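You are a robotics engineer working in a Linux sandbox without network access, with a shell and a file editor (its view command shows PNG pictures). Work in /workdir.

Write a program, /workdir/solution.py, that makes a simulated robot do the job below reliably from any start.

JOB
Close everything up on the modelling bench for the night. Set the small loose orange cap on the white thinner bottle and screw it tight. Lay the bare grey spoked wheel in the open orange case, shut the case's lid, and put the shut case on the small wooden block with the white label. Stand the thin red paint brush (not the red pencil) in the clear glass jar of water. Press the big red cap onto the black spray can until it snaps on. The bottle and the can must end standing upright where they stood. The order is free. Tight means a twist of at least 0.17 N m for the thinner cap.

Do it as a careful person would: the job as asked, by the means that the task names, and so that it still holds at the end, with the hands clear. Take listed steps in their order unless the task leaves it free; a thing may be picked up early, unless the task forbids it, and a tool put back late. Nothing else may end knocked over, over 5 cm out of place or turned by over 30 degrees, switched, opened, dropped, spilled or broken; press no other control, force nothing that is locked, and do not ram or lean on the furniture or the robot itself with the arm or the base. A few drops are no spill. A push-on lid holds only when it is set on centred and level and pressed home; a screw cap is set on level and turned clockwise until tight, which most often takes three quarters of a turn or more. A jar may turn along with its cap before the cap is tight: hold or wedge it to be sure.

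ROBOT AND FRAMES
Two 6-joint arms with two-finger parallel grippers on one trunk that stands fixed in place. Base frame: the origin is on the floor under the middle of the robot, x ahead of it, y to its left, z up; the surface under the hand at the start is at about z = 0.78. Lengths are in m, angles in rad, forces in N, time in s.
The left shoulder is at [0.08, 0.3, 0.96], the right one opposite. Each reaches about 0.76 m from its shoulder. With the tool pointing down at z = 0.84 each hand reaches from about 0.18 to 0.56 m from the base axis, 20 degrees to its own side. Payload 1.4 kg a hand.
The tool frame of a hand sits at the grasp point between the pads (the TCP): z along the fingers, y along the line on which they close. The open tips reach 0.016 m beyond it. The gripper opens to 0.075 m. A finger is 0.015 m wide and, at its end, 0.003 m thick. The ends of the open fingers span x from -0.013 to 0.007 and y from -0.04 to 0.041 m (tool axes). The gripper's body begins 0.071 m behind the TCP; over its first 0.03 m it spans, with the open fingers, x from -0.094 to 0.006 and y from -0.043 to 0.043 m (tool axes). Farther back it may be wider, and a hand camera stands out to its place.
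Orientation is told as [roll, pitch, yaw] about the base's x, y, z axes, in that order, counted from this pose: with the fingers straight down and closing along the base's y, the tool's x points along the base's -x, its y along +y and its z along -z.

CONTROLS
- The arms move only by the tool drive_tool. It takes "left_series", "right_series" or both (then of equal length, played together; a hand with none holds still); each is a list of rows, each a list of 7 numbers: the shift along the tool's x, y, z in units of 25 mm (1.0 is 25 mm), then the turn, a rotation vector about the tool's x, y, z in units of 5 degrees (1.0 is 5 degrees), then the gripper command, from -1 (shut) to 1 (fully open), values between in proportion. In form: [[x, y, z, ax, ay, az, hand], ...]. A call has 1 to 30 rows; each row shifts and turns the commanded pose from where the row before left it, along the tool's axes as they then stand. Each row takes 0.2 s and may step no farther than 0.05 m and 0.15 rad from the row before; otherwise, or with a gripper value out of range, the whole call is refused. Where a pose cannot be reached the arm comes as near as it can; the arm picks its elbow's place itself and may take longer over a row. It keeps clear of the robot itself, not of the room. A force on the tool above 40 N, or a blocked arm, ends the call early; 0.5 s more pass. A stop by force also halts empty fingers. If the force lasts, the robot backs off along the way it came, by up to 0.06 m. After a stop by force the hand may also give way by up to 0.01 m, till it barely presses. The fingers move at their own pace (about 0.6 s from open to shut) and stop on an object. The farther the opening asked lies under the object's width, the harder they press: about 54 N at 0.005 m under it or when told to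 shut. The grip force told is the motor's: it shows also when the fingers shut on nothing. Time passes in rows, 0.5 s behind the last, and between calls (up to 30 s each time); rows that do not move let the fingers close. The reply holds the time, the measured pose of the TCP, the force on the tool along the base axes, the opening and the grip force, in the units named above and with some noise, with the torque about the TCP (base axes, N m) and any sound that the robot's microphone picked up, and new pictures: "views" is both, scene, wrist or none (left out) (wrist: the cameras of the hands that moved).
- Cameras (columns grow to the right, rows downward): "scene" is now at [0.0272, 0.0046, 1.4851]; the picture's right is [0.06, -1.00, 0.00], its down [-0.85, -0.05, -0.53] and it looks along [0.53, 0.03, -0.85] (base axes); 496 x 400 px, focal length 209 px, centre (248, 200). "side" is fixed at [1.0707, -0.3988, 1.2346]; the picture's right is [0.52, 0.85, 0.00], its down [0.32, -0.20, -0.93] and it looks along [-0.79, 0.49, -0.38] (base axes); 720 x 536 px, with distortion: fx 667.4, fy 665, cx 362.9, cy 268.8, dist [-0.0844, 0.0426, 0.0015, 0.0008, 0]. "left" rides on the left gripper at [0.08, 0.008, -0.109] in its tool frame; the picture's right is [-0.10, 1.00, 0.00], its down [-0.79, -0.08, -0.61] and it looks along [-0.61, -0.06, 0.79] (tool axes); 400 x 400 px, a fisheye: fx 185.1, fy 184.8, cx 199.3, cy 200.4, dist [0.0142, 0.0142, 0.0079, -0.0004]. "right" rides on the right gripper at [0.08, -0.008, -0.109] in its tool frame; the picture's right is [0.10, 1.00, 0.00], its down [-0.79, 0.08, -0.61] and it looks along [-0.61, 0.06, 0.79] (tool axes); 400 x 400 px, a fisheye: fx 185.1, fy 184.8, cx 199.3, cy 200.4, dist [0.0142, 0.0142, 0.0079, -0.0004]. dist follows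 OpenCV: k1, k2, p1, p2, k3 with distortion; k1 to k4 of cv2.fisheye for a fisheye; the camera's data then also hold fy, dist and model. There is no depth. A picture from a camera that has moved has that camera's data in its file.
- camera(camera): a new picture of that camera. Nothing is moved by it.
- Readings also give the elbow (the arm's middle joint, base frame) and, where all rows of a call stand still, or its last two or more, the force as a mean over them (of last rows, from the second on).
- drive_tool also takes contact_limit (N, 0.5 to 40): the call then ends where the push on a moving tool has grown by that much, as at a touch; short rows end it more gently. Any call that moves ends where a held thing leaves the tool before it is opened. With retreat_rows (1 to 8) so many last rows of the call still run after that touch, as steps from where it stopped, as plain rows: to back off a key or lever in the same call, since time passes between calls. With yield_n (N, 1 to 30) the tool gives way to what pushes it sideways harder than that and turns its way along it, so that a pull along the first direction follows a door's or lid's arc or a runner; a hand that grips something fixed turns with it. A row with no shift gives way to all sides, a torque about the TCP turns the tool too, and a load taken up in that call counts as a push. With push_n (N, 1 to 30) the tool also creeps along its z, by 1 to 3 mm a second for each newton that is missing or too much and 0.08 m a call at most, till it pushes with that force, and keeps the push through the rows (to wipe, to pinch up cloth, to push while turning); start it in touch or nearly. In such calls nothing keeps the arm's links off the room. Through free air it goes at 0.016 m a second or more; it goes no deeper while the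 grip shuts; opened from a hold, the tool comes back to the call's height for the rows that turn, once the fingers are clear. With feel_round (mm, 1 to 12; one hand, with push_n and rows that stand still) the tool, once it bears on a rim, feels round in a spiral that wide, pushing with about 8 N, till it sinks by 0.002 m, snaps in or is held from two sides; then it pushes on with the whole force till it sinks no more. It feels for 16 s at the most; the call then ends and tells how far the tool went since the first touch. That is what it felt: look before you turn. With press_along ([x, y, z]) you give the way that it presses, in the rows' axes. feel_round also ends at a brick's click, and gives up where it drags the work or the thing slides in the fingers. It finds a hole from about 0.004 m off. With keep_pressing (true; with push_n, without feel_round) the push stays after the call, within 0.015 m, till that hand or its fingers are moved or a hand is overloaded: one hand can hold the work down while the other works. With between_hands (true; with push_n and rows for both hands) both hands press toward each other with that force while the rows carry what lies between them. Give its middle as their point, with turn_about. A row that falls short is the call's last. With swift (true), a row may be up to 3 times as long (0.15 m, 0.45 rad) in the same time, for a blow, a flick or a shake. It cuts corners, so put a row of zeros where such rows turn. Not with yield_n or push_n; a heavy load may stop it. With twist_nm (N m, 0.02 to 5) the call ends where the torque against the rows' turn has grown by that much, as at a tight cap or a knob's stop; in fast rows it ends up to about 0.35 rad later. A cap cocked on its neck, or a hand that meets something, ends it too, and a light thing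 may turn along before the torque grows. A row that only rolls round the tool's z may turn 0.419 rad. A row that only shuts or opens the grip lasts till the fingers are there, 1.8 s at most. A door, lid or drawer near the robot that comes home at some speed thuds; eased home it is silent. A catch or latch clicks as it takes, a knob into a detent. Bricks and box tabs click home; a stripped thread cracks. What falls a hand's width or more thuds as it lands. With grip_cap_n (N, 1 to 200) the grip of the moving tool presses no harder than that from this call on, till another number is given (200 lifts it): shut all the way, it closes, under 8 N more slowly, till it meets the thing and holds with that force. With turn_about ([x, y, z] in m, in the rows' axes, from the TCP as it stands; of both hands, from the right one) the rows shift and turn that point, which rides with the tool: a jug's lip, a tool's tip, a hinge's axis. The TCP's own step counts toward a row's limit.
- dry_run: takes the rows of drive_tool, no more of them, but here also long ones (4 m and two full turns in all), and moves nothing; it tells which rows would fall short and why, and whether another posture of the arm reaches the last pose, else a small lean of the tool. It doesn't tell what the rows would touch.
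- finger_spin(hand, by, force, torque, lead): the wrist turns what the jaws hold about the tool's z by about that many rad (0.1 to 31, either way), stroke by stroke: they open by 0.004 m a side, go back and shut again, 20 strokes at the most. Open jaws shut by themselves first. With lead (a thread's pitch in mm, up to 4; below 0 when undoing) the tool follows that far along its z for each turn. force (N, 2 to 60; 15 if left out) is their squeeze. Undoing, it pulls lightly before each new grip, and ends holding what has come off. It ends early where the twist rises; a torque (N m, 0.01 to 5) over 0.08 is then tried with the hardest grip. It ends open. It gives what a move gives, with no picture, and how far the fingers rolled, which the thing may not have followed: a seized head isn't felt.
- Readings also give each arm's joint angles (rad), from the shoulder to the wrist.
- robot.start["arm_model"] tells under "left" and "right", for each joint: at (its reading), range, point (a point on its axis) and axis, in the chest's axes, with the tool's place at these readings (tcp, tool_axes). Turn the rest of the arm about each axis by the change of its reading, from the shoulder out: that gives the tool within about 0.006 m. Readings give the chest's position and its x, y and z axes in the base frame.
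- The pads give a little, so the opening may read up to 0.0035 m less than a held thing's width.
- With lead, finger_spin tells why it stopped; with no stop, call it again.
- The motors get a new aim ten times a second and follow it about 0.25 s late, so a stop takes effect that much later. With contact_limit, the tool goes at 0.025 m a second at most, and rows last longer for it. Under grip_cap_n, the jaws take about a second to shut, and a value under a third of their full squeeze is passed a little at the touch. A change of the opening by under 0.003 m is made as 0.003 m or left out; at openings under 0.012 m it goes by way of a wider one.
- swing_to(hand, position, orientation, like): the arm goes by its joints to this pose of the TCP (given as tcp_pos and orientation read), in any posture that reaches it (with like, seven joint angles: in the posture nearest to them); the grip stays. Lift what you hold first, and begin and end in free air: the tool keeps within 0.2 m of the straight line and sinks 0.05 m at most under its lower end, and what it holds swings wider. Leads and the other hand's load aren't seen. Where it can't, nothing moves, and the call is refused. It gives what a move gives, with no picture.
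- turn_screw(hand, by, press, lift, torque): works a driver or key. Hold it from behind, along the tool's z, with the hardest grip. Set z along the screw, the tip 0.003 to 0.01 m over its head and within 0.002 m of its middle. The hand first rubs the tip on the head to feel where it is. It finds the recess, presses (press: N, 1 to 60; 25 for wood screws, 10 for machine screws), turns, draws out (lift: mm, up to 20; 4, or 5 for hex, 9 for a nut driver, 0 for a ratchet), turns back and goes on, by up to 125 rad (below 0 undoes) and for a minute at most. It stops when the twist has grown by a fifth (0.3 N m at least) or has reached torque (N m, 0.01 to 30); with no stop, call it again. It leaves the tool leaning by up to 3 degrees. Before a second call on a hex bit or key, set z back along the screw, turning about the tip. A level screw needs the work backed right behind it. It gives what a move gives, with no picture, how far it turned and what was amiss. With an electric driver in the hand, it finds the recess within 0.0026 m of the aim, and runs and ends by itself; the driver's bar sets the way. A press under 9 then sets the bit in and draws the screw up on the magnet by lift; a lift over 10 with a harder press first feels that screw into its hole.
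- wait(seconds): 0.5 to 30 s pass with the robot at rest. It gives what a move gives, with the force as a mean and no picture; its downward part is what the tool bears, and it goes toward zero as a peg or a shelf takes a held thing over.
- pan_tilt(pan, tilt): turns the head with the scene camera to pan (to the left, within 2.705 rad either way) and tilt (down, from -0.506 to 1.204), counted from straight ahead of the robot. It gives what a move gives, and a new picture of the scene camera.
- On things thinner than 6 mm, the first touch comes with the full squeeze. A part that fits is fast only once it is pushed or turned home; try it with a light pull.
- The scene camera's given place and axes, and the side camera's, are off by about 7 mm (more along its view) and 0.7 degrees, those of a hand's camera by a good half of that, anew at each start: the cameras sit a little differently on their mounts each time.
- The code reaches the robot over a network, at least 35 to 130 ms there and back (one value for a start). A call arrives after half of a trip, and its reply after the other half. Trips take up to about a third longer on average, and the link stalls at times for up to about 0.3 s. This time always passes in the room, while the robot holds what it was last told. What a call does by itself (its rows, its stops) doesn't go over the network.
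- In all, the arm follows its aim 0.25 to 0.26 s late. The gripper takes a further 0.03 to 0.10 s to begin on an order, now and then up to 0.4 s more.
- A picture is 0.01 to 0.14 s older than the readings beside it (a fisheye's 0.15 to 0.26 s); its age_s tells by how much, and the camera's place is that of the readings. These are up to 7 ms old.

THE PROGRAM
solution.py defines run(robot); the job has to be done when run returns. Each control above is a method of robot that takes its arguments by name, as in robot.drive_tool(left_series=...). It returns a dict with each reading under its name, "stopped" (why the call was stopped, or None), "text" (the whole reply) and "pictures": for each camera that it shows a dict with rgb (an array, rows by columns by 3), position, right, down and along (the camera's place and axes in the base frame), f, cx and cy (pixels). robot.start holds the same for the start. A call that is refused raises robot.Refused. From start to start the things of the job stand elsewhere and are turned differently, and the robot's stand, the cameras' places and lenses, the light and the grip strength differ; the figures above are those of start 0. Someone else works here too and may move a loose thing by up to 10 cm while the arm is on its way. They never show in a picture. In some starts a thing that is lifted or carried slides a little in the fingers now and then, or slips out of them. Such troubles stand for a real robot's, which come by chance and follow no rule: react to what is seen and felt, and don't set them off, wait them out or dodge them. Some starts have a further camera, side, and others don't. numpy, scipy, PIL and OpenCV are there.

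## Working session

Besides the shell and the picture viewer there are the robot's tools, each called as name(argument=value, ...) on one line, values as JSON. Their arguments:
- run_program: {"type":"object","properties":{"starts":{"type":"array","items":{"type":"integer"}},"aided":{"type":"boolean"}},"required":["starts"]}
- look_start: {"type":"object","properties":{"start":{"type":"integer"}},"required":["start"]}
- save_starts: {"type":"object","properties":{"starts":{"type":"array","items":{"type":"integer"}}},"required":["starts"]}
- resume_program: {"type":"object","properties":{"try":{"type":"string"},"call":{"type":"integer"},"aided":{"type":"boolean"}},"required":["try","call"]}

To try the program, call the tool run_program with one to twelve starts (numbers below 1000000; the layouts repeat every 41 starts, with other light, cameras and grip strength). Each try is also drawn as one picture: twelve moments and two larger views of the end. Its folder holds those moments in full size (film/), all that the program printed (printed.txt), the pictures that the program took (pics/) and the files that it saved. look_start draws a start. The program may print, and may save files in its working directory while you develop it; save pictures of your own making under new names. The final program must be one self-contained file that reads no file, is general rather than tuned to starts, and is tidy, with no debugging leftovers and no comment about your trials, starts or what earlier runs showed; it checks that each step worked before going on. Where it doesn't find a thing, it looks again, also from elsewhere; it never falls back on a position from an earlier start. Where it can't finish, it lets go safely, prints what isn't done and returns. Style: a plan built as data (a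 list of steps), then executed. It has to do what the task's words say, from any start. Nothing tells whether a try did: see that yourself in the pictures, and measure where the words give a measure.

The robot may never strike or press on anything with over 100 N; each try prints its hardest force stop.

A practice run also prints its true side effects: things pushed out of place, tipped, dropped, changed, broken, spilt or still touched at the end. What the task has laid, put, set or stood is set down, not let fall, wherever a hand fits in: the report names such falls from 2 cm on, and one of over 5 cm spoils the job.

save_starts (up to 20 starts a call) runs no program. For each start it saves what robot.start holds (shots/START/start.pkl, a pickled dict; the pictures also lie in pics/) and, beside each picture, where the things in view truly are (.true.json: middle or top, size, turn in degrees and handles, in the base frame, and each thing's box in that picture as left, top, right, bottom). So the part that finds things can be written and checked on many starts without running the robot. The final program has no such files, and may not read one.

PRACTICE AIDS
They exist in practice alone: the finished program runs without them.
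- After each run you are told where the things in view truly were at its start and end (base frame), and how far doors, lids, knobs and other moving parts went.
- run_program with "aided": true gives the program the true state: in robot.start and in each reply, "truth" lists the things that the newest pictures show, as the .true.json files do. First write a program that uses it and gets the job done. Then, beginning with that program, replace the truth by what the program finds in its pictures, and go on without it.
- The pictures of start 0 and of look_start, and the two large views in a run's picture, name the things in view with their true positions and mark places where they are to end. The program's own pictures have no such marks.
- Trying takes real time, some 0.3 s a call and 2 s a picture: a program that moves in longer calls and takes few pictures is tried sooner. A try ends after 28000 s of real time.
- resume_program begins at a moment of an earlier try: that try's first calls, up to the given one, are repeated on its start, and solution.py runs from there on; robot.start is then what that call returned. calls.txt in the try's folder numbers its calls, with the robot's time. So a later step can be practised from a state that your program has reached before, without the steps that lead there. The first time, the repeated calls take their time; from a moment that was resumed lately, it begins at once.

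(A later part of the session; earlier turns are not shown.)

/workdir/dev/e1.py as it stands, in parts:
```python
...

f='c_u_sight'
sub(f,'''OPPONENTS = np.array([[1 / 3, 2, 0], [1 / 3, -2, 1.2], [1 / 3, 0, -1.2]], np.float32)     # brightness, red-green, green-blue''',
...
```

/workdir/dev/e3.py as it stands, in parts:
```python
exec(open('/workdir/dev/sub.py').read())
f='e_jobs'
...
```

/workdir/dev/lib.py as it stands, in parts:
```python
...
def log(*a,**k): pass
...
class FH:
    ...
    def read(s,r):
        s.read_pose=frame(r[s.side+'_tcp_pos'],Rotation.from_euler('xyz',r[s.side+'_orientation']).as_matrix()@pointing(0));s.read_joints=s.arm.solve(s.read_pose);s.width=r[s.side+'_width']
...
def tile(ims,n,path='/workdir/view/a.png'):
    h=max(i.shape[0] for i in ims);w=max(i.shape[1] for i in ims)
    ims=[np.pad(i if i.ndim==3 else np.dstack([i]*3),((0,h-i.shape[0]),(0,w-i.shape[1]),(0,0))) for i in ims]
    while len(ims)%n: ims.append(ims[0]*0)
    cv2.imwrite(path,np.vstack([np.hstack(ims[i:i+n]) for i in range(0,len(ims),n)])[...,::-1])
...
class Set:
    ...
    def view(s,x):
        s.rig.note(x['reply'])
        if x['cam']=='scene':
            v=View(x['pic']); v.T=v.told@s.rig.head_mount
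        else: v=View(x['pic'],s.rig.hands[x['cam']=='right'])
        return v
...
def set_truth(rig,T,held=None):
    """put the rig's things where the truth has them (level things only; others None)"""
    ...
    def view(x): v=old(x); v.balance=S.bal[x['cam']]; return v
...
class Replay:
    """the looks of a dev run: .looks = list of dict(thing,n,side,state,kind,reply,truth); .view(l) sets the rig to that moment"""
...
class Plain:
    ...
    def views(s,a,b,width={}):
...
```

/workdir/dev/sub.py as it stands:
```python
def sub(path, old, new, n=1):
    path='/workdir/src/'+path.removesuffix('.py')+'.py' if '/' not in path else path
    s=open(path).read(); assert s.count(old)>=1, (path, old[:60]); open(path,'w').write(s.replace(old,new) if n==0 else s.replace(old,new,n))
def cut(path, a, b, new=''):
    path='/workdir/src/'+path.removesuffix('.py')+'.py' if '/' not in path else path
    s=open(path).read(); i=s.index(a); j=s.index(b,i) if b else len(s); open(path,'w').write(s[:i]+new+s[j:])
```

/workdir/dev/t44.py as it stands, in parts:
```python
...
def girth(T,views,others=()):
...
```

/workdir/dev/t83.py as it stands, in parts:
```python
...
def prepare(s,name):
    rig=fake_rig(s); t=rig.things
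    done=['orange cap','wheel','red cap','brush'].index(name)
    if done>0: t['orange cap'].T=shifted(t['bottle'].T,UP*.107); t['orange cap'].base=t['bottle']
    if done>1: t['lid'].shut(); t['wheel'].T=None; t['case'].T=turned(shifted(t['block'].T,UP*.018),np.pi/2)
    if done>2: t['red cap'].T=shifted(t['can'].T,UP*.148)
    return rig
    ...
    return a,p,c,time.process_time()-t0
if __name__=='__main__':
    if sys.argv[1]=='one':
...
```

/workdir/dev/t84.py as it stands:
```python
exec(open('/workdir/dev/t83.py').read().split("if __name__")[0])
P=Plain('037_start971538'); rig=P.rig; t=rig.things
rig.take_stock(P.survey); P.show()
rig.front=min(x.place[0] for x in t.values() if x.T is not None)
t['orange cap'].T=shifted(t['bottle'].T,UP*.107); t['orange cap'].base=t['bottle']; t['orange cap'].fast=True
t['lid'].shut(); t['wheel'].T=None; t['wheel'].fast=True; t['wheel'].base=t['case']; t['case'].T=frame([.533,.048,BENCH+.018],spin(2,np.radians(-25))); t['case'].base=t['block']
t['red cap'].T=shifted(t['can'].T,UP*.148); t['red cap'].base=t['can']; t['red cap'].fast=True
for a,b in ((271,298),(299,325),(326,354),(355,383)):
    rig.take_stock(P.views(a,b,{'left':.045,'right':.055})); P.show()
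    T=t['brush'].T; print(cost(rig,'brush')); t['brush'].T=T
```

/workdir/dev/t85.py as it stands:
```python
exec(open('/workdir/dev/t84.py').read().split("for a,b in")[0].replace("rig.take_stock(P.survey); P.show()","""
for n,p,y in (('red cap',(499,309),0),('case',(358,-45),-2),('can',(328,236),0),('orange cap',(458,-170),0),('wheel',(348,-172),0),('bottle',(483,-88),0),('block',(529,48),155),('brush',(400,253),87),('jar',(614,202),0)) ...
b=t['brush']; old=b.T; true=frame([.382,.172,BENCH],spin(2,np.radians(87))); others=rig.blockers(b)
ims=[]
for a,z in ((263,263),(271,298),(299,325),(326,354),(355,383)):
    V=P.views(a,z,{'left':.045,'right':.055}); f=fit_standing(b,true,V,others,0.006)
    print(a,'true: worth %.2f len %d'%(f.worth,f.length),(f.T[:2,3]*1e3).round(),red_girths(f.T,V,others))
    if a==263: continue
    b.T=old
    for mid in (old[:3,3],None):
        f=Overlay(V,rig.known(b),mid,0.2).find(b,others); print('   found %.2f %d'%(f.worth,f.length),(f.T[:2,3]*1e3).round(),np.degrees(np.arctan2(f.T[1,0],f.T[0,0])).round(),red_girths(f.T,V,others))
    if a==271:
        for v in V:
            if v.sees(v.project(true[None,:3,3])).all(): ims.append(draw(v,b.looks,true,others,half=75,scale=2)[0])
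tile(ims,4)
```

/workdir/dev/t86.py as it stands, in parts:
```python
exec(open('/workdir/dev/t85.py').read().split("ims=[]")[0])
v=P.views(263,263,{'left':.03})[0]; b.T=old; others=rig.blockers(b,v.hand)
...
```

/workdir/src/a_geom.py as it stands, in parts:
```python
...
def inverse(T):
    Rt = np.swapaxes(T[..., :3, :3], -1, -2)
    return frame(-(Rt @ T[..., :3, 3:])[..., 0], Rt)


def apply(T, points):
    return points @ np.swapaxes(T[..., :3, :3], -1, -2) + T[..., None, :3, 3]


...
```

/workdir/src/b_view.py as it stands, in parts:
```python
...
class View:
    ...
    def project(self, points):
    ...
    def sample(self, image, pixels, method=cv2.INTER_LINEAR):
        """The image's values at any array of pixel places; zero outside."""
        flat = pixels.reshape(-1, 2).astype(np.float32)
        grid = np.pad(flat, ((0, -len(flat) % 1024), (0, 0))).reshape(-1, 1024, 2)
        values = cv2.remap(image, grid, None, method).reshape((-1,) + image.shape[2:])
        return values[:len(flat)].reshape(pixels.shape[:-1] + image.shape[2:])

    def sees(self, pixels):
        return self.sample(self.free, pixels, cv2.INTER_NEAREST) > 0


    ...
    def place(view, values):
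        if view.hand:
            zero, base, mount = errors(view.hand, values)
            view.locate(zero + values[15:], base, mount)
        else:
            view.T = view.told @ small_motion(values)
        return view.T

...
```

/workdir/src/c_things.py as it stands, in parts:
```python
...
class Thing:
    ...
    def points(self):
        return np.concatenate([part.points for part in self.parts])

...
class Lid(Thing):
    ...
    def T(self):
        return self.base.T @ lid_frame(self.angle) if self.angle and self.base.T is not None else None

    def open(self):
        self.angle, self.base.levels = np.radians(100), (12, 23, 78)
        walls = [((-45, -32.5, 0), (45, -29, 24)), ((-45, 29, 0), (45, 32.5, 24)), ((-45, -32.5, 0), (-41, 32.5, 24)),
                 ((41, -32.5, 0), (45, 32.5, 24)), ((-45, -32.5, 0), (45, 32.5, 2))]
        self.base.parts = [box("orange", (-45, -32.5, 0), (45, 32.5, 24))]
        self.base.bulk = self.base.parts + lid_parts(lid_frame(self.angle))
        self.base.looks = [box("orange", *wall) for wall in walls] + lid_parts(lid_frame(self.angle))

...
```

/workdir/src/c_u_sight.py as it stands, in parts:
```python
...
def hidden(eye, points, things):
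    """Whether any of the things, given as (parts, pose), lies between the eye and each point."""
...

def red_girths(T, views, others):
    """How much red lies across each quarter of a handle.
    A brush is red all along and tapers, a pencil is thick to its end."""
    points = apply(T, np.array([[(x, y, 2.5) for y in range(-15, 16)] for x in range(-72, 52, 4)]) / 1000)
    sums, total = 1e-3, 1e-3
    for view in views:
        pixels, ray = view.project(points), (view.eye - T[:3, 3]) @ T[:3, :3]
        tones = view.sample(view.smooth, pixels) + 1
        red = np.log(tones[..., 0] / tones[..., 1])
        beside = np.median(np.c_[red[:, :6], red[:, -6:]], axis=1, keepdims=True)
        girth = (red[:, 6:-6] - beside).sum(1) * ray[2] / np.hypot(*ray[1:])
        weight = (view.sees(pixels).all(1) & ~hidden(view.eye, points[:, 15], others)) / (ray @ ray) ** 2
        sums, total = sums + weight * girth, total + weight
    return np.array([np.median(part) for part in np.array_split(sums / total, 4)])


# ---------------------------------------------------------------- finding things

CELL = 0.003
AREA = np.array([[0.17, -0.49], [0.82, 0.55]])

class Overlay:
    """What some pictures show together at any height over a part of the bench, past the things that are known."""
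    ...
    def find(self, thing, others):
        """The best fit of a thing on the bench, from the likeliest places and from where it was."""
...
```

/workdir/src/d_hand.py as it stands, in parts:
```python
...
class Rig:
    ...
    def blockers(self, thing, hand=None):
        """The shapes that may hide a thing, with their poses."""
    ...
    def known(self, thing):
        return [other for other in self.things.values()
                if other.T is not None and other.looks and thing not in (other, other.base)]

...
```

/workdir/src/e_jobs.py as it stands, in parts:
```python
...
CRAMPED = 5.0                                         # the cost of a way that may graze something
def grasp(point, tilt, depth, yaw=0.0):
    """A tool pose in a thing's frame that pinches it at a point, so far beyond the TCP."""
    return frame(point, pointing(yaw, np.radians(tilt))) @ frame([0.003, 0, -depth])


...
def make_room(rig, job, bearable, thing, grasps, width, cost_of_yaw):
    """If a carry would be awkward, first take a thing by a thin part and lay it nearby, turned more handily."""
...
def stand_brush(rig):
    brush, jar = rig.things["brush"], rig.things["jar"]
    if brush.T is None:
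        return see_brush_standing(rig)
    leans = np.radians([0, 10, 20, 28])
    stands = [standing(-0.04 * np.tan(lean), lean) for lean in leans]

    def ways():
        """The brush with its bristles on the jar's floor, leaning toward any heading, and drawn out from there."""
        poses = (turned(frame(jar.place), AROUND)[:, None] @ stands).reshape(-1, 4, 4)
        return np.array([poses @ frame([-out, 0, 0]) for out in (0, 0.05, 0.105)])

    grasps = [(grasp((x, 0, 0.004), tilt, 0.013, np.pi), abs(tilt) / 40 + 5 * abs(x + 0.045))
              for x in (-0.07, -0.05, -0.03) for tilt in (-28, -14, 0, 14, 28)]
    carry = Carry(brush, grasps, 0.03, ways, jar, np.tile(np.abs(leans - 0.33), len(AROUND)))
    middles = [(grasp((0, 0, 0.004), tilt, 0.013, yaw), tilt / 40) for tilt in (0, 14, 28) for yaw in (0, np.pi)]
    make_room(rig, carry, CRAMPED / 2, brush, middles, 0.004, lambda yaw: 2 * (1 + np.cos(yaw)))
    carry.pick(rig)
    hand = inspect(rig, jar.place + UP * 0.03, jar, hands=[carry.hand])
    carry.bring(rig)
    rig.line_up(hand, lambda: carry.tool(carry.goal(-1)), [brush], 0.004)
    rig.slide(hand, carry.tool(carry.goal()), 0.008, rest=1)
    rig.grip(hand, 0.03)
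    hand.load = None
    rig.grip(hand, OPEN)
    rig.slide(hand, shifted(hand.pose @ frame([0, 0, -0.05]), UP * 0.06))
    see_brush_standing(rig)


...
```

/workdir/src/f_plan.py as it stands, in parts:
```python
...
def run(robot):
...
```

View /workdir/view/a.png

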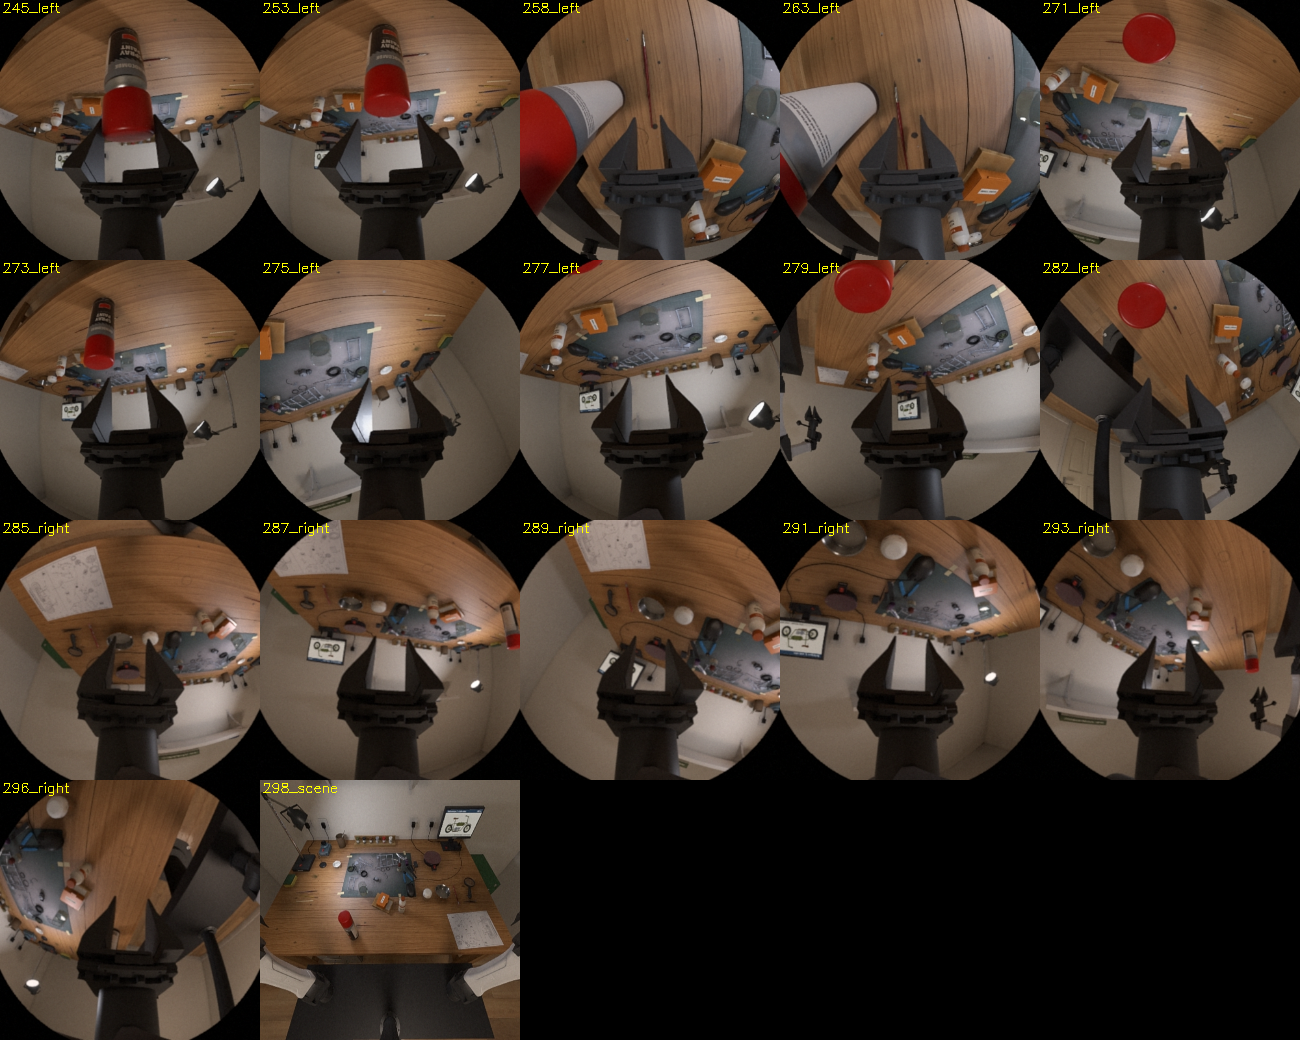

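```bash
cd /workdir && python - <<'EOF'
exec(open('dev/sub.py').read())
sub('c_u_sight','''    sums, total = 1e-3, 1e-3
''','''    strips = apply(T, np.array([(x, y, 2.5) for x in range(-72, 52, 4) for y in (-22, 0, 22)]) / 1000)
    sums, total = 1e-3, 1e-3
''')
sub('c_u_sight','''        weight = (view.sees(pixels).all(1) & ~hidden(view.eye, points[:, 15], others)) / (ray @ ray) ** 2
''','''        weight = (view.sees(pixels).all(1) & ~hidden(view.eye, strips, others).reshape(-1, 3).any(1)) / (ray @ ray) ** 2
''')
EOF
cat > dev/t88.py <<'EOF'
exec(open('/workdir/dev/t85.py').read().split("ims=[]")[0])
FITS=[]; _f=fit_standing
def fit_standing(*a): f=_f(*a); FITS.append(f); return f
for a,z in ((271,298),(299,325),(326,354),(355,383),(384,411)):
    V=P.views(a,z,{'left':.045,'right':.04}); f=fit_standing(b,true,V,others,0.006)
    print(a,'true: worth %.2f len %d'%(f.worth,f.length),(f.T[:2,3]*1e3).round(),red_girths(f.T,V,others))
    b.T=old
    for mid in (old[:3,3],None):
        FITS.clear(); f=Overlay(V,rig.known(b),mid,0.2).find(b,others); print('   found %.2f %d'%(f.worth,f.length),(f.T[:2,3]*1e3).round(),np.degrees(np.arctan2(f.T[1,0],f.T[0,0])).round(),red_girths(f.T,V,others),
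          ' others',*['%.2f/%d@%d,%d'%(g.worth,g.length,*(g.T[:2,3]*1e3)) for g in FITS if g.worth>.25 and g is not f])
EOF
time python dev/t88.py
```

```text
271 true: worth 0.48 len 552 [383. 170.] [0.74 0.95 0.85 0.67]
   found 0.48 553 [383. 170.] 87.0 [0.74 0.96 0.85 0.67]  others 0.41/606@381,138 0.43/579@381,149
   found 0.48 553 [383. 170.] 87.0 [0.75 0.97 0.85 0.67]  others 0.41/608@381,138
299 true: worth 0.47 len 564 [383. 168.] [0.77 0.96 1.2  0.73]
   found 0.46 565 [383. 177.] 87.0 [0.76 1.09 1.14 0.53]  others 0.46/570@382,163 0.42/601@381,144
   found 0.46 567 [383. 166.] 87.0 [0.78 0.89 1.16 0.75]  others 0.33/568@383,183 0.43/595@381,147 0.31/631@380,127
326 true: worth 0.43 len 499 [383. 172.] [0.51 0.6  0.78 0.67]
   found 0.43 499 [383. 172.] 88.0 [0.5  0.6  0.77 0.67]  others
   found 0.43 500 [383. 172.] 88.0 [0.51 0.6  0.78 0.67]  others 0.30/802@577,145
355 true: worth 0.49 len 591 [382. 171.] [0.75 0.66 0.71 0.78]
   found 0.49 591 [382. 171.] 87.0 [0.76 0.66 0.71 0.78]  others 0.43/583@381,142
   found 0.49 589 [382. 171.] 87.0 [0.76 0.66 0.71 0.78]  others 0.43/587@381,140 0.36/829@576,143
384 true: worth 0.49 len 721 [382. 172.] [0.69 0.83 1.11 0.8 ]
   found 0.49 723 [382. 171.] 87.0 [0.68 0.83 1.11 0.81]  others 0.42/801@380,143 0.47/686@382,183 0.39/827@379,130
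   found 0.50 723 [382. 172.] 87.0 [0.69 0.84 1.11 0.8 ]  others 0.40/823@380,138 0.47/679@382,186 0.43/793@380,147
real	0m46.200s
user	0m45.458s
sys	0m0.541s
```

```bash
cd /workdir && grep -l "STOCK" dev/t*.py; ls -d runs/*/calls.pkl | wc -l; ls -d runs/*/cal.pkl | cut -d/ -f2 | cut -d_ -f1 | uniq -c | tr '\n' ' '; du -sh runs; df -h /workdir | tail -1; cat dev/t80.py | head -40
```

```text
dev/t43.py
147
      4 022       2 023       8 024      12 025      12 026      12 029      12 030      12 031      12 032      12 033      12 034       2 036       2 038 9.2G	runs
/dev/vda        252G   12G   70G  14% /
exec(open('/workdir/dev/lib.py').read())
R=Replay('033_start104'); rig=R.rig
ims=[]
for l in R.looks:
    if l['thing']=='brush' and l['n'] in (232,238,248,285,287,290):
        v=R.view(l); h=rig.hands[0]; ims.append(v.rgb)
        m,r=h.body(h.read_joints,h.width)
        for n in ('can','red cap','jar'):
            d=rig.things[n].distance(m)-r; k=d.argmin()
            print(l['n'],n,'room %.1f'%(d[k]*1e3),'ball',k,(m[k]*1e3).round(), 'thing',(rig.things[n].place*1e3).round())
        print(np.degrees(h.read_joints).round(1), (h.pose[:3,3]*1e3).round())
tile(ims,3)
```

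```bash
cd /workdir && cat > dev/t89.py <<'EOF'
# girth test variants on all brush candidates of stored surveys
exec(open('/workdir/dev/lib.py').read())
from multiprocessing import Pool
def variants(T,views,others):
    points = apply(T, np.array([[(x, y, 2.5) for y in range(-15, 16)] for x in range(-72, 52, 4)]) / 1000)
    strips = apply(T, np.array([(x, y, 2.5) for x in range(-72, 52, 4) for y in (-22, 0, 22)]) / 1000)
    sums=np.full((3,len(points)),1e-3); total=sums.copy()
    for view in views:
        pixels, ray = view.project(points), (view.eye - T[:3, 3]) @ T[:3, :3]
        tones = view.sample(view.smooth, pixels) + 1
        red = np.log(tones[..., 0] / tones[..., 1])
        beside = np.median(np.c_[red[:, :6], red[:, -6:]], axis=1, keepdims=True)
        k=ray[2] / np.hypot(*ray[1:])
        g0=(red[:, 6:-6] - beside).sum(1)*k
        b2=np.maximum(beside,np.maximum(np.median(red[:,:6],1),np.median(red[:,-6:],1))[:,None]-0.03)
        g2=np.maximum(red[:, 6:-6] - b2,-0.04).sum(1)*k
        w0=(view.sees(pixels).all(1) & ~hidden(view.eye, points[:, 15], others)) / (ray @ ray) ** 2
        w1=(view.sees(pixels).all(1) & ~hidden(view.eye, strips, others).reshape(-1,3).any(1)) / (ray @ ray) ** 2
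        sums+=[w0*g0,w1*g0,w1*g2]; total+=[w0,w1,w1]
    return np.array([[np.median(p) for p in np.array_split(r,4)] for r in sums/total])
def bonus(g): return min(np.interp(g.min(), [0.2, 0.45], [-0.25, 0.1]), np.interp(g[0], [1.25, 1.55], [0.1, -0.25]))
FITS=[]; _f=fit_standing
def fit_standing(*a): f=_f(*a); FITS.append(f); return f
def cands(rig,V,place):
    b=rig.things['brush']; b.T=None; others=rig.blockers(b); FITS.clear()
    Overlay(V,rig.known(b)).find(b,others); Overlay(V,rig.known(b),place,0.2).find(b,others)
    out=[]
    for f in FITS:
        G=variants(f.T,V,others); out.append((f.T,f.support-bonus(G[1]),f.length,G))
    return out
def one(run):
    if run.startswith('037'):
        exec(open('/workdir/dev/t85.py').read().split("ims=[]")[0].replace("exec(open('/workdir/dev/t84.py').read()","exec(open('/workdir/dev/t84.py').read().split('\\n',1)[1]"),globals())
        return [(run,true,cands(rig,P.views(a,z,{'left':.045,'right':.04}),old[:3,3])) for a,z in ((271,298),(299,325),(326,354),(355,383),(384,411))]
    R=Replay(run); r=R.rig; pics=[p for p in R.pics if p['tag']=='survey']; V=[R.view(p) for p in pics]; T=pics[-1]['truth']
    set_truth(r,T); tr=r.things['brush'].T
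    return [(run,tr,cands(r,V,tr[:3,3]))]
if __name__=='__main__':
    runs=['037_start971538']+[d.split('/')[-2] for n in ('030','031','032','033','034') for d in sorted(glob.glob('/workdir/runs/%s_start*/cal.pkl'%n))]
    with Pool(2) as Q: res=sum(Q.map(one,runs,1),[])
    pickle.dump(res,open('/workdir/dev/x/girth.pkl','wb'))
EOF
time python dev/t89.py 2>&1 | tail -5
```

```text
real	6m29.392s
user	12m27.258s
sys	0m4.818s
```

```bash
cd /workdir && cat > dev/t90.py <<'EOF'
exec(open('/workdir/dev/t89.py').read().split("FITS=[]")[0])
res=pickle.load(open('/workdir/dev/x/girth.pkl','rb'))
for k in range(3):
    T_,F_=[],[]
    for run,tr,C in res:
        w=[((s+bonus(G[k]))*min(L/60,1),T,G[k]) for T,s,L,G in C]
        on=lambda T: abs((inverse(tr)@T)[1,3])<0.008 and abs((inverse(tr)@T)[0,3])<0.09 and abs((inverse(tr)@T)[1,0])<0.15
        t=max((x for x in w if on(x[1])),key=lambda x:x[0],default=(0,tr,0)); f=max((x for x in w if not on(x[1])),key=lambda x:x[0])
        T_.append((round(t[0],2),run[-6:],t[2])); F_.append((round(f[0],2),run[-6:],(f[1][:2,3]*1e3).round().astype(int),f[2]))
    print('variant',k); 
    for x in sorted(T_,key=lambda x:x[0])[:6]: print('  true',*x)
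    for x in sorted(F_,key=lambda x:-x[0])[:8]: print('  false',*x)
    print('  true girth min',np.sort([x[2].min() for x in T_ if np.ndim(x[2])])[:8],'first max',np.sort([x[2][0] for x in T_ if np.ndim(x[2])])[-6:])
EOF
python dev/t90.py
```

```text
variant 0
  true 0.08 971538 [-0.48  0.6   0.77  0.69]
  true 0.14 971538 [ 0.73 -1.21  0.67 -0.72]
  true 0.15 971538 [-0.45 -0.51 -0.07  0.76]
  true 0.28 971538 [0.88 0.34 0.93 0.75]
  true 0.46 971538 [0.51 1.09 1.14 0.62]
  true 0.49 art200 [0.57 0.93 1.23 1.22]
  false 0.45 tart95 [576  89] [1.   1.   0.77 0.49]
  false 0.43 art104 [575  90] [0.9  0.85 0.76 0.53]
  false 0.43 art186 [576  85] [0.92 1.   0.68 0.61]
  false 0.42 tart74 [575  69] [0.54 0.52 0.48 0.46]
  false 0.42 tart74 [576  69] [0.54 0.53 0.49 0.47]
  false 0.42 art197 [576  81] [0.58 0.57 0.54 0.45]
  false 0.41 art109 [626  69] [0.57 0.58 0.58 0.45]
  false 0.4 art129 [578 126] [0.55 0.49 0.5  0.45]
  true girth min [-1.21 -0.51 -0.48  0.34  0.5   0.51  0.55  0.57] first max [0.96 0.99 1.03 1.1  1.13 1.26]
variant 1
  true 0.43 971538 [0.5  0.6  0.77 0.67]
  true 0.46 971538 [0.76 1.09 1.14 0.53]
  true 0.48 971538 [0.75 0.97 0.85 0.67]
  true 0.49 971538 [0.76 0.66 0.71 0.78]
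  true 0.49 art200 [0.57 0.93 1.23 1.23]
  true 0.5 971538 [0.69 0.84 1.11 0.8 ]
  false 0.45 tart95 [576  89] [1.   1.   0.76 0.49]
  false 0.43 art104 [575  90] [1.   1.   0.93 0.55]
  false 0.43 art186 [576  85] [1.   1.   0.96 0.53]
  false 0.42 tart74 [575  69] [0.54 0.53 0.48 0.46]
  false 0.42 tart74 [576  69] [0.54 0.52 0.48 0.47]
  false 0.42 art197 [576  81] [0.6  0.55 0.54 0.45]
  false 0.41 art169 [579 -83] [0.54 0.83 1.05 1.  ]
  false 0.4 art129 [578 126] [0.56 0.49 0.5  0.5 ]
  true girth min [0.5  0.53 0.53 0.55 0.57 0.57 0.6  0.61] first max [0.96 0.99 1.03 1.1  1.13 1.26]
variant 2
  true 0.43 971538 [0.5  0.6  0.77 0.67]
  true 0.46 971538 [0.76 1.09 1.14 0.53]
  true 0.48 971538 [0.75 0.93 0.85 0.67]
  true 0.49 971538 [0.75 0.66 0.71 0.78]
  true 0.49 art200 [0.57 0.93 1.23 1.22]
  true 0.5 971538 [0.69 0.84 1.11 0.8 ]
  false 0.36 tart80 [573 -50] [1. 1. 1. 1.]
  false 0.36 art101 [492 -21] [1. 1. 1. 1.]
  false 0.36 tart80 [574 -51] [1. 1. 1. 1.]
  false 0.36 art106 [548 -48] [1. 1. 1. 1.]
  false 0.36 art203 [573 -48] [1. 1. 1. 1.]
  false 0.35 tart99 [476 -58] [1. 1. 1. 1.]
  false 0.34 art118 [ 580 -162] [1. 1. 1. 1.]
  false 0.34 art102 [512  28] [1. 1. 1. 1.]
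  true girth min [0.5  0.53 0.53 0.55 0.57 0.57 0.6  0.61] first max [0.95 0.96 0.97 0.99 1.1  1.23]
```

```bash
cd /workdir && python - <<'EOF'
exec(open('dev/sub.py').read())
cut('c_u_sight','def red_girths(','# ---------------------------------------------------------------- finding things','''def red_girths(T, views, others):
    """How much more red lies across each quarter of a handle than on either side of it.
    A brush is red all along and tapers, a pencil is thick to its end."""
    points, strips = (apply(T, np.array([[(x, y, 2.5) for y in ys] for x in range(-72, 52, 4)]) / 1000)
                      for ys in (range(-15, 16), (-22, 0, 22)))
    sums, total = 1e-3, 1e-3
    for view in views:
        pixels, ray = view.project(points), (view.eye - T[:3, 3]) @ T[:3, :3]
        tones = view.sample(view.smooth, pixels) + 1
        red = np.log(tones[..., 0] / tones[..., 1])
        sides = np.array([red[:, :6], red[:, -6:]])
        beside = np.maximum(np.median(sides, (0, 2)), np.median(sides, 2).max(0) - 0.03)
        girth = np.maximum(red[:, 6:-6] - beside[:, None], -0.04).sum(1) * ray[2] / np.hypot(*ray[1:])
        covered = hidden(view.eye, strips.reshape(-1, 3), others).reshape(-1, 3).any(1)
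        weight = (view.sees(pixels).all(1) & ~covered) / (ray @ ray) ** 2
        sums, total = sums + weight * girth, total + weight
    return np.array([np.median(part) for part in np.array_split(sums / total, 4)])


''')
EOF
time python dev/t88.py; time python dev/t83.py 8 brush wheel 'red cap' 'orange cap'
```

```text
271 true: worth 0.48 len 552 [383. 170.] [0.74 0.93 0.85 0.67]
   found 0.48 553 [383. 170.] 87.0 [0.74 0.94 0.85 0.67]  others 0.41/606@381,138 0.43/579@381,149
   found 0.48 553 [383. 170.] 87.0 [0.75 0.93 0.85 0.67]  others 0.41/608@381,138
299 true: worth 0.47 len 564 [383. 168.] [0.77 0.96 1.2  0.73]
   found 0.46 565 [383. 177.] 87.0 [0.76 1.09 1.14 0.53]  others 0.46/570@382,163 0.42/601@381,144
   found 0.46 567 [383. 166.] 87.0 [0.75 0.89 1.16 0.75]  others 0.33/568@383,183 0.43/595@381,147 0.31/631@380,127
326 true: worth 0.43 len 499 [383. 172.] [0.51 0.6  0.78 0.67]
   found 0.43 499 [383. 172.] 88.0 [0.5  0.6  0.77 0.67]  others
   found 0.43 500 [383. 172.] 88.0 [0.51 0.6  0.78 0.67]  others
355 true: worth 0.49 len 591 [382. 171.] [0.75 0.66 0.71 0.78]
   found 0.49 591 [382. 171.] 87.0 [0.75 0.66 0.71 0.78]  others 0.43/583@381,142
   found 0.49 589 [382. 171.] 87.0 [0.75 0.66 0.71 0.78]  others 0.43/587@381,140
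384 true: worth 0.49 len 721 [382. 172.] [0.69 0.83 1.11 0.8 ]
   found 0.49 723 [382. 171.] 87.0 [0.68 0.83 1.11 0.81]  others 0.42/801@380,143 0.47/686@382,183 0.39/827@379,130
   found 0.50 723 [382. 172.] 87.0 [0.69 0.84 1.11 0.8 ]  others 0.40/823@380,138 0.47/679@382,186 0.43/793@380,147
brush 320 none 2 >12 0 8-12 1 5-8 0 two-stage 48 cpu max 0 mean 0.1
    (13, 'brush', 2) [377. 133.] [inf]
    (13, 'brush', 5) [382. 132.] [inf]
    (39, 'brush', 7) [386. 141.] [10.9]
wheel 320 none 0 >12 0 8-12 0 5-8 1 two-stage 16 cpu max 3 mean 1.3
red cap 320 none 0 >12 0 8-12 1 5-8 0 two-stage 0 cpu max 0 mean 0.1
    (39, 'red cap', 6) [528. 144.] [9.]
orange cap 320 none 0 >12 0 8-12 1 5-8 2 two-stage 0 cpu max 0 mean 0.1
    (36, 'orange cap', 2) [ 565. -257.] [11.]
real	1m0.905s
user	0m58.922s
sys	0m0.701s

real	4m54.388s
user	9m22.843s
sys	0m12.412s
```

```bash
cd /workdir && python - <<'EOF'
exec(open('dev/sub.py').read())
sub('e_jobs','''    middles = [(grasp((0, 0, 0.004), tilt, 0.013, yaw), tilt / 40) for tilt in (0, 14, 28) for yaw in (0, np.pi)]
    make_room(rig, carry, CRAMPED / 2, brush, middles,''','''    anywhere = [(grasp((x, 0, 0.004), tilt, 0.013, yaw), tilt / 40 + 25 * abs(x))
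                for x in (0, -0.06, 0.04) for tilt in (0, 14, 28) for yaw in (0, np.pi)]
    make_room(rig, carry, CRAMPED / 2, brush, anywhere,''')
EOF
time python dev/t83.py 25 brush
python - <<'EOF'
exec(open('/workdir/dev/t83.py').read().split("if __name__")[0])
for s in (13,39,36):
    rig=prepare(s,'brush'); print(s,{n:(t.place[:2]*1e3).round() for n,t in rig.things.items() if t.T is not None}, np.degrees(np.arctan2(rig.things['brush'].T[1,0],rig.things['brush'].T[0,0])))
EOF
```

```text
brush 1000 none 1 >12 0 8-12 5 5-8 2 two-stage 160 cpu max 0 mean 0.1
    (9, 'brush', 7) [375. 166.] [2.3 inf]
    (9, 'brush', 15) [414. 184.] [10.6]
    (10, 'brush', 1) [393. 165.] [2.1 8.9]
    (10, 'brush', 8) [438. 151.] [8.1]
    (17, 'brush', 8) [374.  86.] [8.4]
    (39, 'brush', 7) [386. 141.] [10.9]
13 {'red cap': array([459., 136.]), 'case': array([525.,  10.]), 'can': array([459., 136.]), 'orange cap': array([ 488., -141.]), 'bottle': array([ 488., -141.]), 'block': array([525.,  10.]), 'brush': array([318., 203.]), 'jar': array([669., 151.])} -63.0
39 {'red cap': array([440., 149.]), 'case': array([573.,  22.]), 'can': array([440., 149.]), 'orange cap': array([ 486., -174.]), 'bottle': array([ 486., -174.]), 'block': array([573.,  22.]), 'brush': array([327., 213.]), 'jar': array([660., 150.])} 123.00000000000001
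36 {'red cap': array([460., 230.]), 'case': array([556., -88.]), 'can': array([460., 230.]), 'orange cap': array([ 539., -210.]), 'bottle': array([ 539., -210.]), 'block': array([556., -88.]), 'brush': array([317., 123.]), 'jar': array([660., 150.])} -119.0
real	1m21.955s
user	2m38.956s
sys	0m1.493s
```

```bash
cd /workdir && ls runs/037_start558128/pics/*.json | tr '\n' ' ' | sed 's/runs[^ ]*pics\///g; s/.json//g'; echo; ls runs/037_start272569/pics/*.json | tr '\n' ' ' | sed 's/runs[^ ]*pics\///g; s/.json//g'; ls runs/037_start272569/film
```

```text
000_left 000_right 000_scene 000_side 003_left 003_right 004_left 004_right 006_left 006_right 007_left 007_right 009_left 009_right 010_left 010_right 011_left 011_right 013_left 013_right 014_left 014_right 017_scene 020_right 024_right 029_right 033_right 036_right 041_right 044_right 048_right 051_right 058_right 061_right 064_right 067_right 070_right 074_right 080_right 086_right 090_right 096_right 101_right 105_right 113_right 117_right 119_right 122_right 125_right 129_right 134_right 139_left 143_left 149_left 152_left 156_left 166_right 170_right 255_left 258_left 260_left 262_left 264_left 266_left 270_right 272_right 274_right 276_right 278_right 280_right 282_scene 286_left 292_left 295_left 305_right 308_right 336_left 341_left 347_left 350_left 353_left 356_left 358_left 363_left 372_left 375_left 377_left 381_left 386_left 390_left 395_left 398_left 400_left 402_left 409_left 410_left 
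000_left 000_right 000_scene 000_side 003_left 003_right 004_left 004_right 006_left 006_right 007_left 007_right 009_left 009_right 010_left 010_right 011_left 011_right 013_left 013_right 014_left 014_right 017_scene 020_right 022_right 026_right 029_right 033_right 038_right 045_right 048_right 051_right 055_right 060_right 066_right 070_right 076_right 081_right 087_right 094_right 098_left 105_left 108_left 112_left 115_left 120_left 125_left 130_left 133_left 137_right 142_right 200_left 205_left 207_left 210_left 213_left 216_left 221_left 223_left 233_left 237_left 241_left 247_left 250_left 252_left 254_left 261_left 262_left 00_0s.png
01_20s.png
02_70s.png
03_85s.png
04_109s.png
05_146s.png
06_172s.png
07_218s.png
08_258s.png
09_306s.png
10_378s.png
11_433s.png
```

```bash
cd /workdir && python - <<'EOF'
exec(open('/workdir/dev/lib.py').read())
fs=['/workdir/runs/037_start558128/pics/%s.png'%n for n in ('149_left','156_left','166_right','170_right','255_left','305_right','308_right','336_left')]+['/workdir/runs/037_start272569/pics/%s.png'%n for n in ('200_left','241_left','261_left','262_left')]
ims=[]
for f in fs:
    im=cv2.resize(cv2.imread(f)[...,::-1].copy(),(330,330)); cv2.putText(im,f.split('/')[-3][-6:]+' '+f.split('/')[-1][:-4],(2,12),0,0.45,(255,255,0)); ims.append(im)
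tile(ims,4)
EOF
sed -n 145,225p runs/037_start558128/calls.txt | awk '{printf "%s:%s ", $1,$2}'; echo; sed -n 120,175p runs/037_start272569/calls.txt | awk '{printf "%s:%s ", $1,$2}'
```

```text
145:283.4 146:284.6 147:285.6 148:287.0 149:290.0 150:291.4 151:293.8 152:294.8 153:295.8 154:296.7 155:297.7 156:299.1 157:301.9 158:303.3 159:305.5 160:306.5 161:307.4 162:308.4 163:309.4 164:310.8 165:313.6 166:315.0 167:317.2 168:318.2 169:319.2 170:320.3 171:321.3 172:322.7 173:325.7 174:326.9 175:329.1 176:330.1 177:331.1 178:332.0 179:333.0 180:334.4 181:337.2 182:338.6 183:340.8 184:341.8 185:342.8 186:343.8 187:344.8 188:346.1 189:349.6 190:350.9 191:353.3 192:354.3 193:355.3 194:356.3 195:357.3 196:358.7 197:362.9 198:364.3 199:366.5 200:367.5 201:368.4 202:369.4 203:370.4 204:371.8 205:373.4 206:374.8 207:376.0 208:377.5 209:381.5 210:382.5 211:383.9 212:385.3 213:386.3 214:387.3 215:388.7 216:390.3 217:395.4 218:400.3 219:403.0 220:404.0 221:405.6 222:406.6 223:409.2 224:410.2 225:412.5 
120:244.8 121:246.1 122:249.5 123:251.7 124:253.6 125:255.0 126:257.9 127:259.5 128:261.5 129:262.8 130:265.6 131:267.8 132:269.7 133:271.1 134:274.2 135:275.6 136:277.5 137:278.9 138:281.8 139:283.6 140:285.6 141:286.9 142:290.5 143:292.7 144:294.8 145:295.8 146:297.1 147:299.7 148:300.8 149:301.6 150:302.3 151:303.1 152:304.2 153:305.0 154:305.7 155:306.5 156:307.6 157:308.4 158:309.1 159:309.9 160:310.8 161:311.9 162:312.7 163:313.8 164:315.2 165:319.8 166:320.5 167:321.5 168:322.8 169:325.4 170:326.4 171:331.2 172:335.9 173:340.5 174:341.4 175:342.4 
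```

View /workdir/view/a.png

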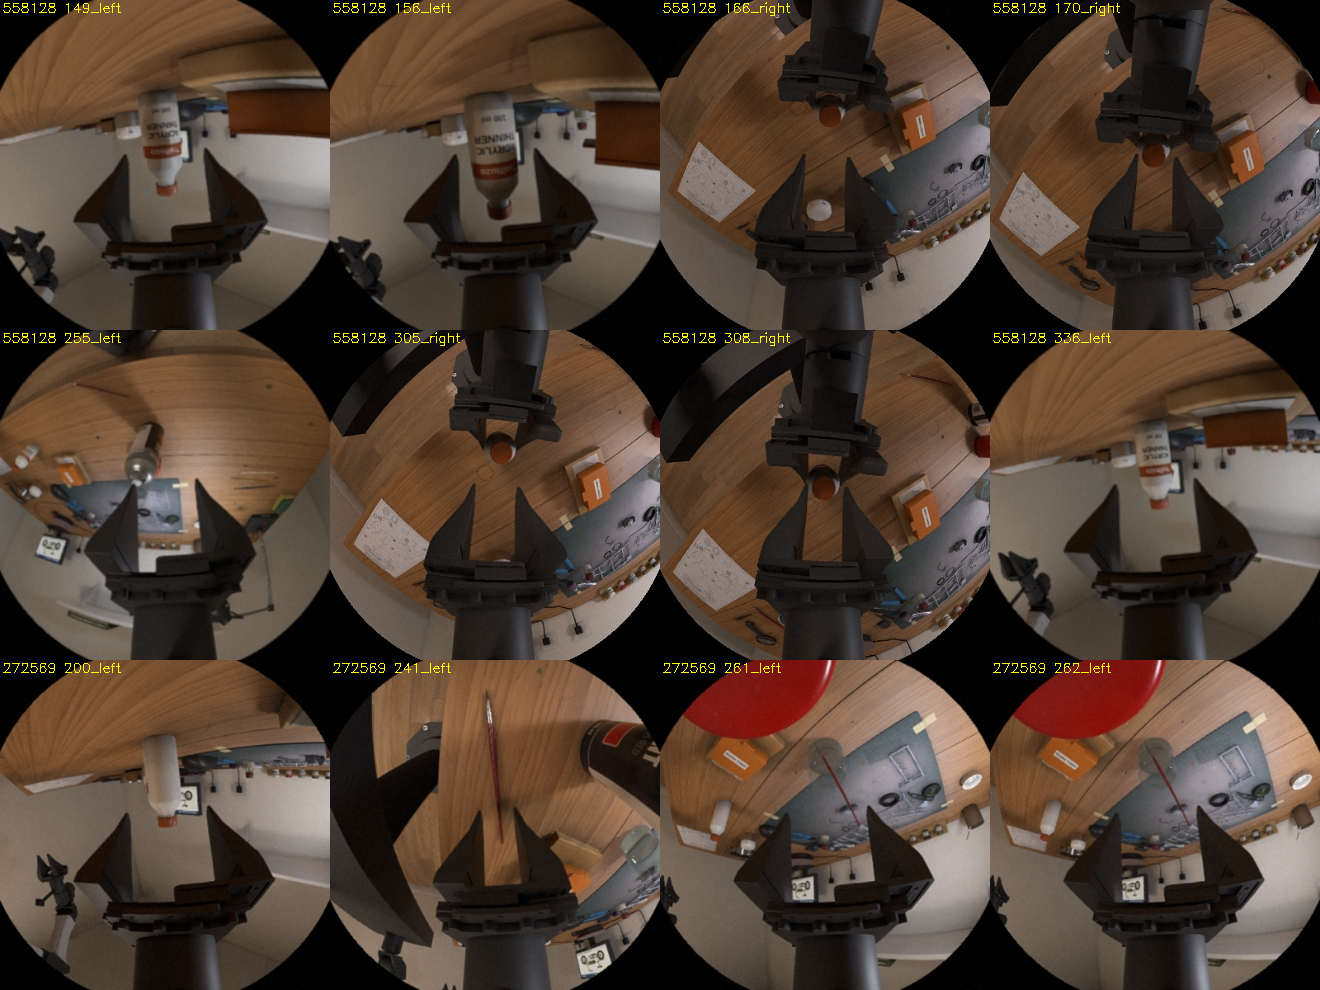

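```bash
cd /workdir; for f in runs/*/printed.txt runs/*/log.txt; do grep -H -i -E "left the tool|slipped" $f | cut -c1-190 | head -2; done | grep -v "^$" | sed 's/the commanded pose.*//' | tail -50
```

```text
runs/020_start7/printed.txt:stand_brush stopped in row 3 (left hand): the held thing left the tool; 
runs/025_start48/printed.txt:Trouble in the step to screw the orange cap tight: stopped in row 3 (left hand): the held thing left the tool; 
runs/025_start50/printed.txt:Trouble in the step to screw the orange cap tight: stopped in row 3 (left hand): the held thing left the tool; 
runs/026_start43/printed.txt:Trouble in the step to put the case on the block: stopped in row 7 (left hand): the held thing left the tool; 
runs/026_start58/printed.txt:Trouble in the step to put the case on the block: stopped in row 5 (right hand): the held thing left the tool; 
runs/027_start43/printed.txt:215.7 [0.3682, -0.0575, 0.9617] 0.0 stopped in row 5 (left hand): the held thing left the tool; 
runs/029_start60/printed.txt:Trouble in the step to put the case on the block: stopped in row 3 (left hand): the held thing left the tool; 
runs/031_start83/printed.txt:Trouble in the step to put the case on the block: stopped in row 4 (left hand): the held thing left the tool; 
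runs/033_start105/printed.txt:Trouble in the step to put the case on the block: stopped in row 9 (left hand): the held thing left the tool; 
runs/037_start102627/printed.txt:Trouble in the step to stand the brush in the jar: stopped in row 1 (left hand): the held thing left the tool; 
runs/037_start934845/printed.txt:Trouble in the step to put the case on the block: stopped in row 4 (left hand): the held thing left the tool; 
runs/019_start0/log.txt:  #194 t405.1  r n5 p[ 444.4 -247.8  906.5] F[ 6. -3.  1.] M[-0.05 -0.02  0.01] w24.8 g54  STOP row 5 (left): the held thing left the tool;  {'stops so far': 1, 'stop
runs/020_start7/log.txt:  #149 t259.6  l n3 p[480.3 368.4 846.1] F[-1. -0. -2.] M[ 0.   -0.01  0.01] w0.0 g40  STOP row 3 (left): the held thing left the tool;  {'stopped in row 3 (left hand
runs/020_start7/log.txt:TROUBLE stopped in row 3 (left hand): the held thing left the tool; 
runs/021_start12/log.txt:  #94 t161.3  r n3 p[309.9   6.1 849.1] F[1. 1. 0.] M[-0.02 -0.01  0.  ] w38.4 g0  STOP row 3 (right): the held thing left the tool;  {'stopped in row 3 (right hand)
runs/021_start12/log.txt:<run_path>.Trouble: stopped in row 3 (right hand): the held thing left the tool; 
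runs/025_start48/log.txt:  #162 t331  r n3 p[ 405 -134  914] F[5 0 0] w24.8 g54 STOP row 3 (left): the held thing left the tool;   
runs/025_start48/log.txt:TROUBLE stopped in row 3 (left hand): the held thing left the tool; 
runs/025_start50/log.txt:  #194 t354  r n3 p[386 -35 917] F[ 6 -1  3] w24.6 g59 STOP row 3 (left): the held thing left the tool;   
runs/025_start50/log.txt:TROUBLE stopped in row 3 (left hand): the held thing left the tool; 
runs/026_start43/log.txt:  #109 t211  l n15 p[440 -35 974] F[0 0 0] w0.0 g35 STOP row 7 (left): the held thing left the tool;   
runs/026_start43/log.txt:TROUBLE stopped in row 7 (left hand): the held thing left the tool; 
runs/026_start58/log.txt:  #116 t218  r n14 p[410 -24 928] F[1 1 1] w0.0 g38 STOP row 5 (right): the held thing left the tool;   
runs/026_start58/log.txt:TROUBLE stopped in row 5 (right hand): the held thing left the tool; 
runs/029_start60/log.txt:  #166 t352  l n3 p[352 -95 851] F[-1  0 -2] w0.0 g36 STOP row 3 (left): the held thing left the tool;   
runs/029_start60/log.txt:TROUBLE stopped in row 3 (left hand): the held thing left the tool; 
runs/031_start83/log.txt:  #206 t381  l n4 p[ 318 -117  858] F[-1  2  0] w0.0 g42 STOP row 4 (left): the held thing left the tool;   
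runs/031_start83/log.txt:TROUBLE stopped in row 4 (left hand): the held thing left the tool; 
runs/033_start105/log.txt:  #144 t290  l n16 p[401  -9 856] F[-1  0 -1] w0.0 g42 STOP row 9 (left): the held thing left the tool;   
runs/033_start105/log.txt:TROUBLE stopped in row 9 (left hand): the held thing left the tool; 
```

```bash
cd /workdir && cat runs/02[2-9]_*/printed.txt runs/03*/printed.txt | grep -E "^Trouble" | sed 's/row [0-9]*/row N/; s/; the commanded.*//' | cut -c1-170 | sort | uniq -c | sort -rn | head -50; ls -d runs/02[2-9]_* runs/03* | wc -l
```

```text
      7 Trouble in the step to screw the orange cap tight: no free way for the left arm
      6 Trouble in the step to stand the brush in the jar: the brush is not where it was
      6 Trouble in the step to stand the brush in the jar: the brush does not stand in the jar
      6 Trouble in the step to stand the brush in the jar: no way to carry the brush
      5 Trouble in the step to stand the brush in the jar: no free way for the left arm
      5 Trouble in the step to put the case on the block: stopped in row N (left hand): the held thing left the tool
      5 Trouble in the step to press the red cap onto the can: no free way for the left arm
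      5 Trouble in the step to lay the wheel in the case: no free way for the left arm
      4 Trouble in the step to lay the wheel in the case: the wheel is not where it was
      3 Trouble in the step to screw the orange cap tight: the cap is not between the fingers
      3 Trouble in the step to put the case on the block: the right hand does not get to the case
      3 Trouble in the step to lay the wheel in the case: no free way for the right arm
      2 Trouble in the step to stand the brush in the jar: the right arm does not reach there
      2 Trouble in the step to stand the brush in the jar: the brush does not sit right in the fingers
      2 Trouble in the step to stand the brush in the jar: no way on with the brush
      2 Trouble in the step to set the orange cap on the bottle: the orange cap is not to be seen
      2 Trouble in the step to screw the orange cap tight: stopped in row N (left hand): the held thing left the tool
      2 Trouble in the step to press the red cap onto the can: the left hand does not get to the red cap
      2 Trouble in the step to lay the wheel in the case: the wheel does not sit right in the fingers
      2 Trouble in the step to lay the wheel in the case: the right hand does not get to the case
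      2 Trouble in the step to lay the wheel in the case: stopped in row N (right hand): the force on the tool passed its limit at 44 N (the readings are from after the stop)
      2 Trouble in the step to lay the wheel in the case: stopped in row N (right hand): the force on the tool passed its limit at 40 N (the readings are from after the stop)
      1 Trouble in the step to stand the brush in the jar: the left hand does not get to the brush
      1 Trouble in the step to stand the brush in the jar: stopped in row N (left hand): the held thing left the tool
      1 Trouble in the step to set the orange cap on the bottle: the cap does not go over the bottle's rim
      1 Trouble in the step to screw the orange cap tight: row N (row 1: the arm would meet the other arm; short by 0.006 m and 0.0 rad)
      1 Trouble in the step to put the case on the block: the right arm does not reach there
      1 Trouble in the step to put the case on the block: the left hand does not get to the case
      1 Trouble in the step to put the case on the block: the block is not where it was
      1 Trouble in the step to put the case on the block: stopped in row N (right hand): the held thing left the tool
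      1 Trouble in the step to press the red cap onto the can: the red cap has not stayed on the can
      1 Trouble in the step to press the red cap onto the can: the red cap does not snap on
      1 Trouble in the step to press the red cap onto the can: the can is not to be seen
      1 Trouble in the step to lay the wheel in the case: the wheel does not go into the case
      1 Trouble in the step to lay the wheel in the case: stopped in row N (right hand): the force on the tool passed its limit at 42 N (the readings are from after the stop)
      1 Trouble in the step to lay the wheel in the case: row N (row 2: the arm would meet the robot's body; short by 0.008 m and 0.017 rad)
      1 Trouble in the step to lay the wheel in the case: row N (row 1: the arm would meet the robot's body; short by 0.005 m and 0.0 rad)
140
```

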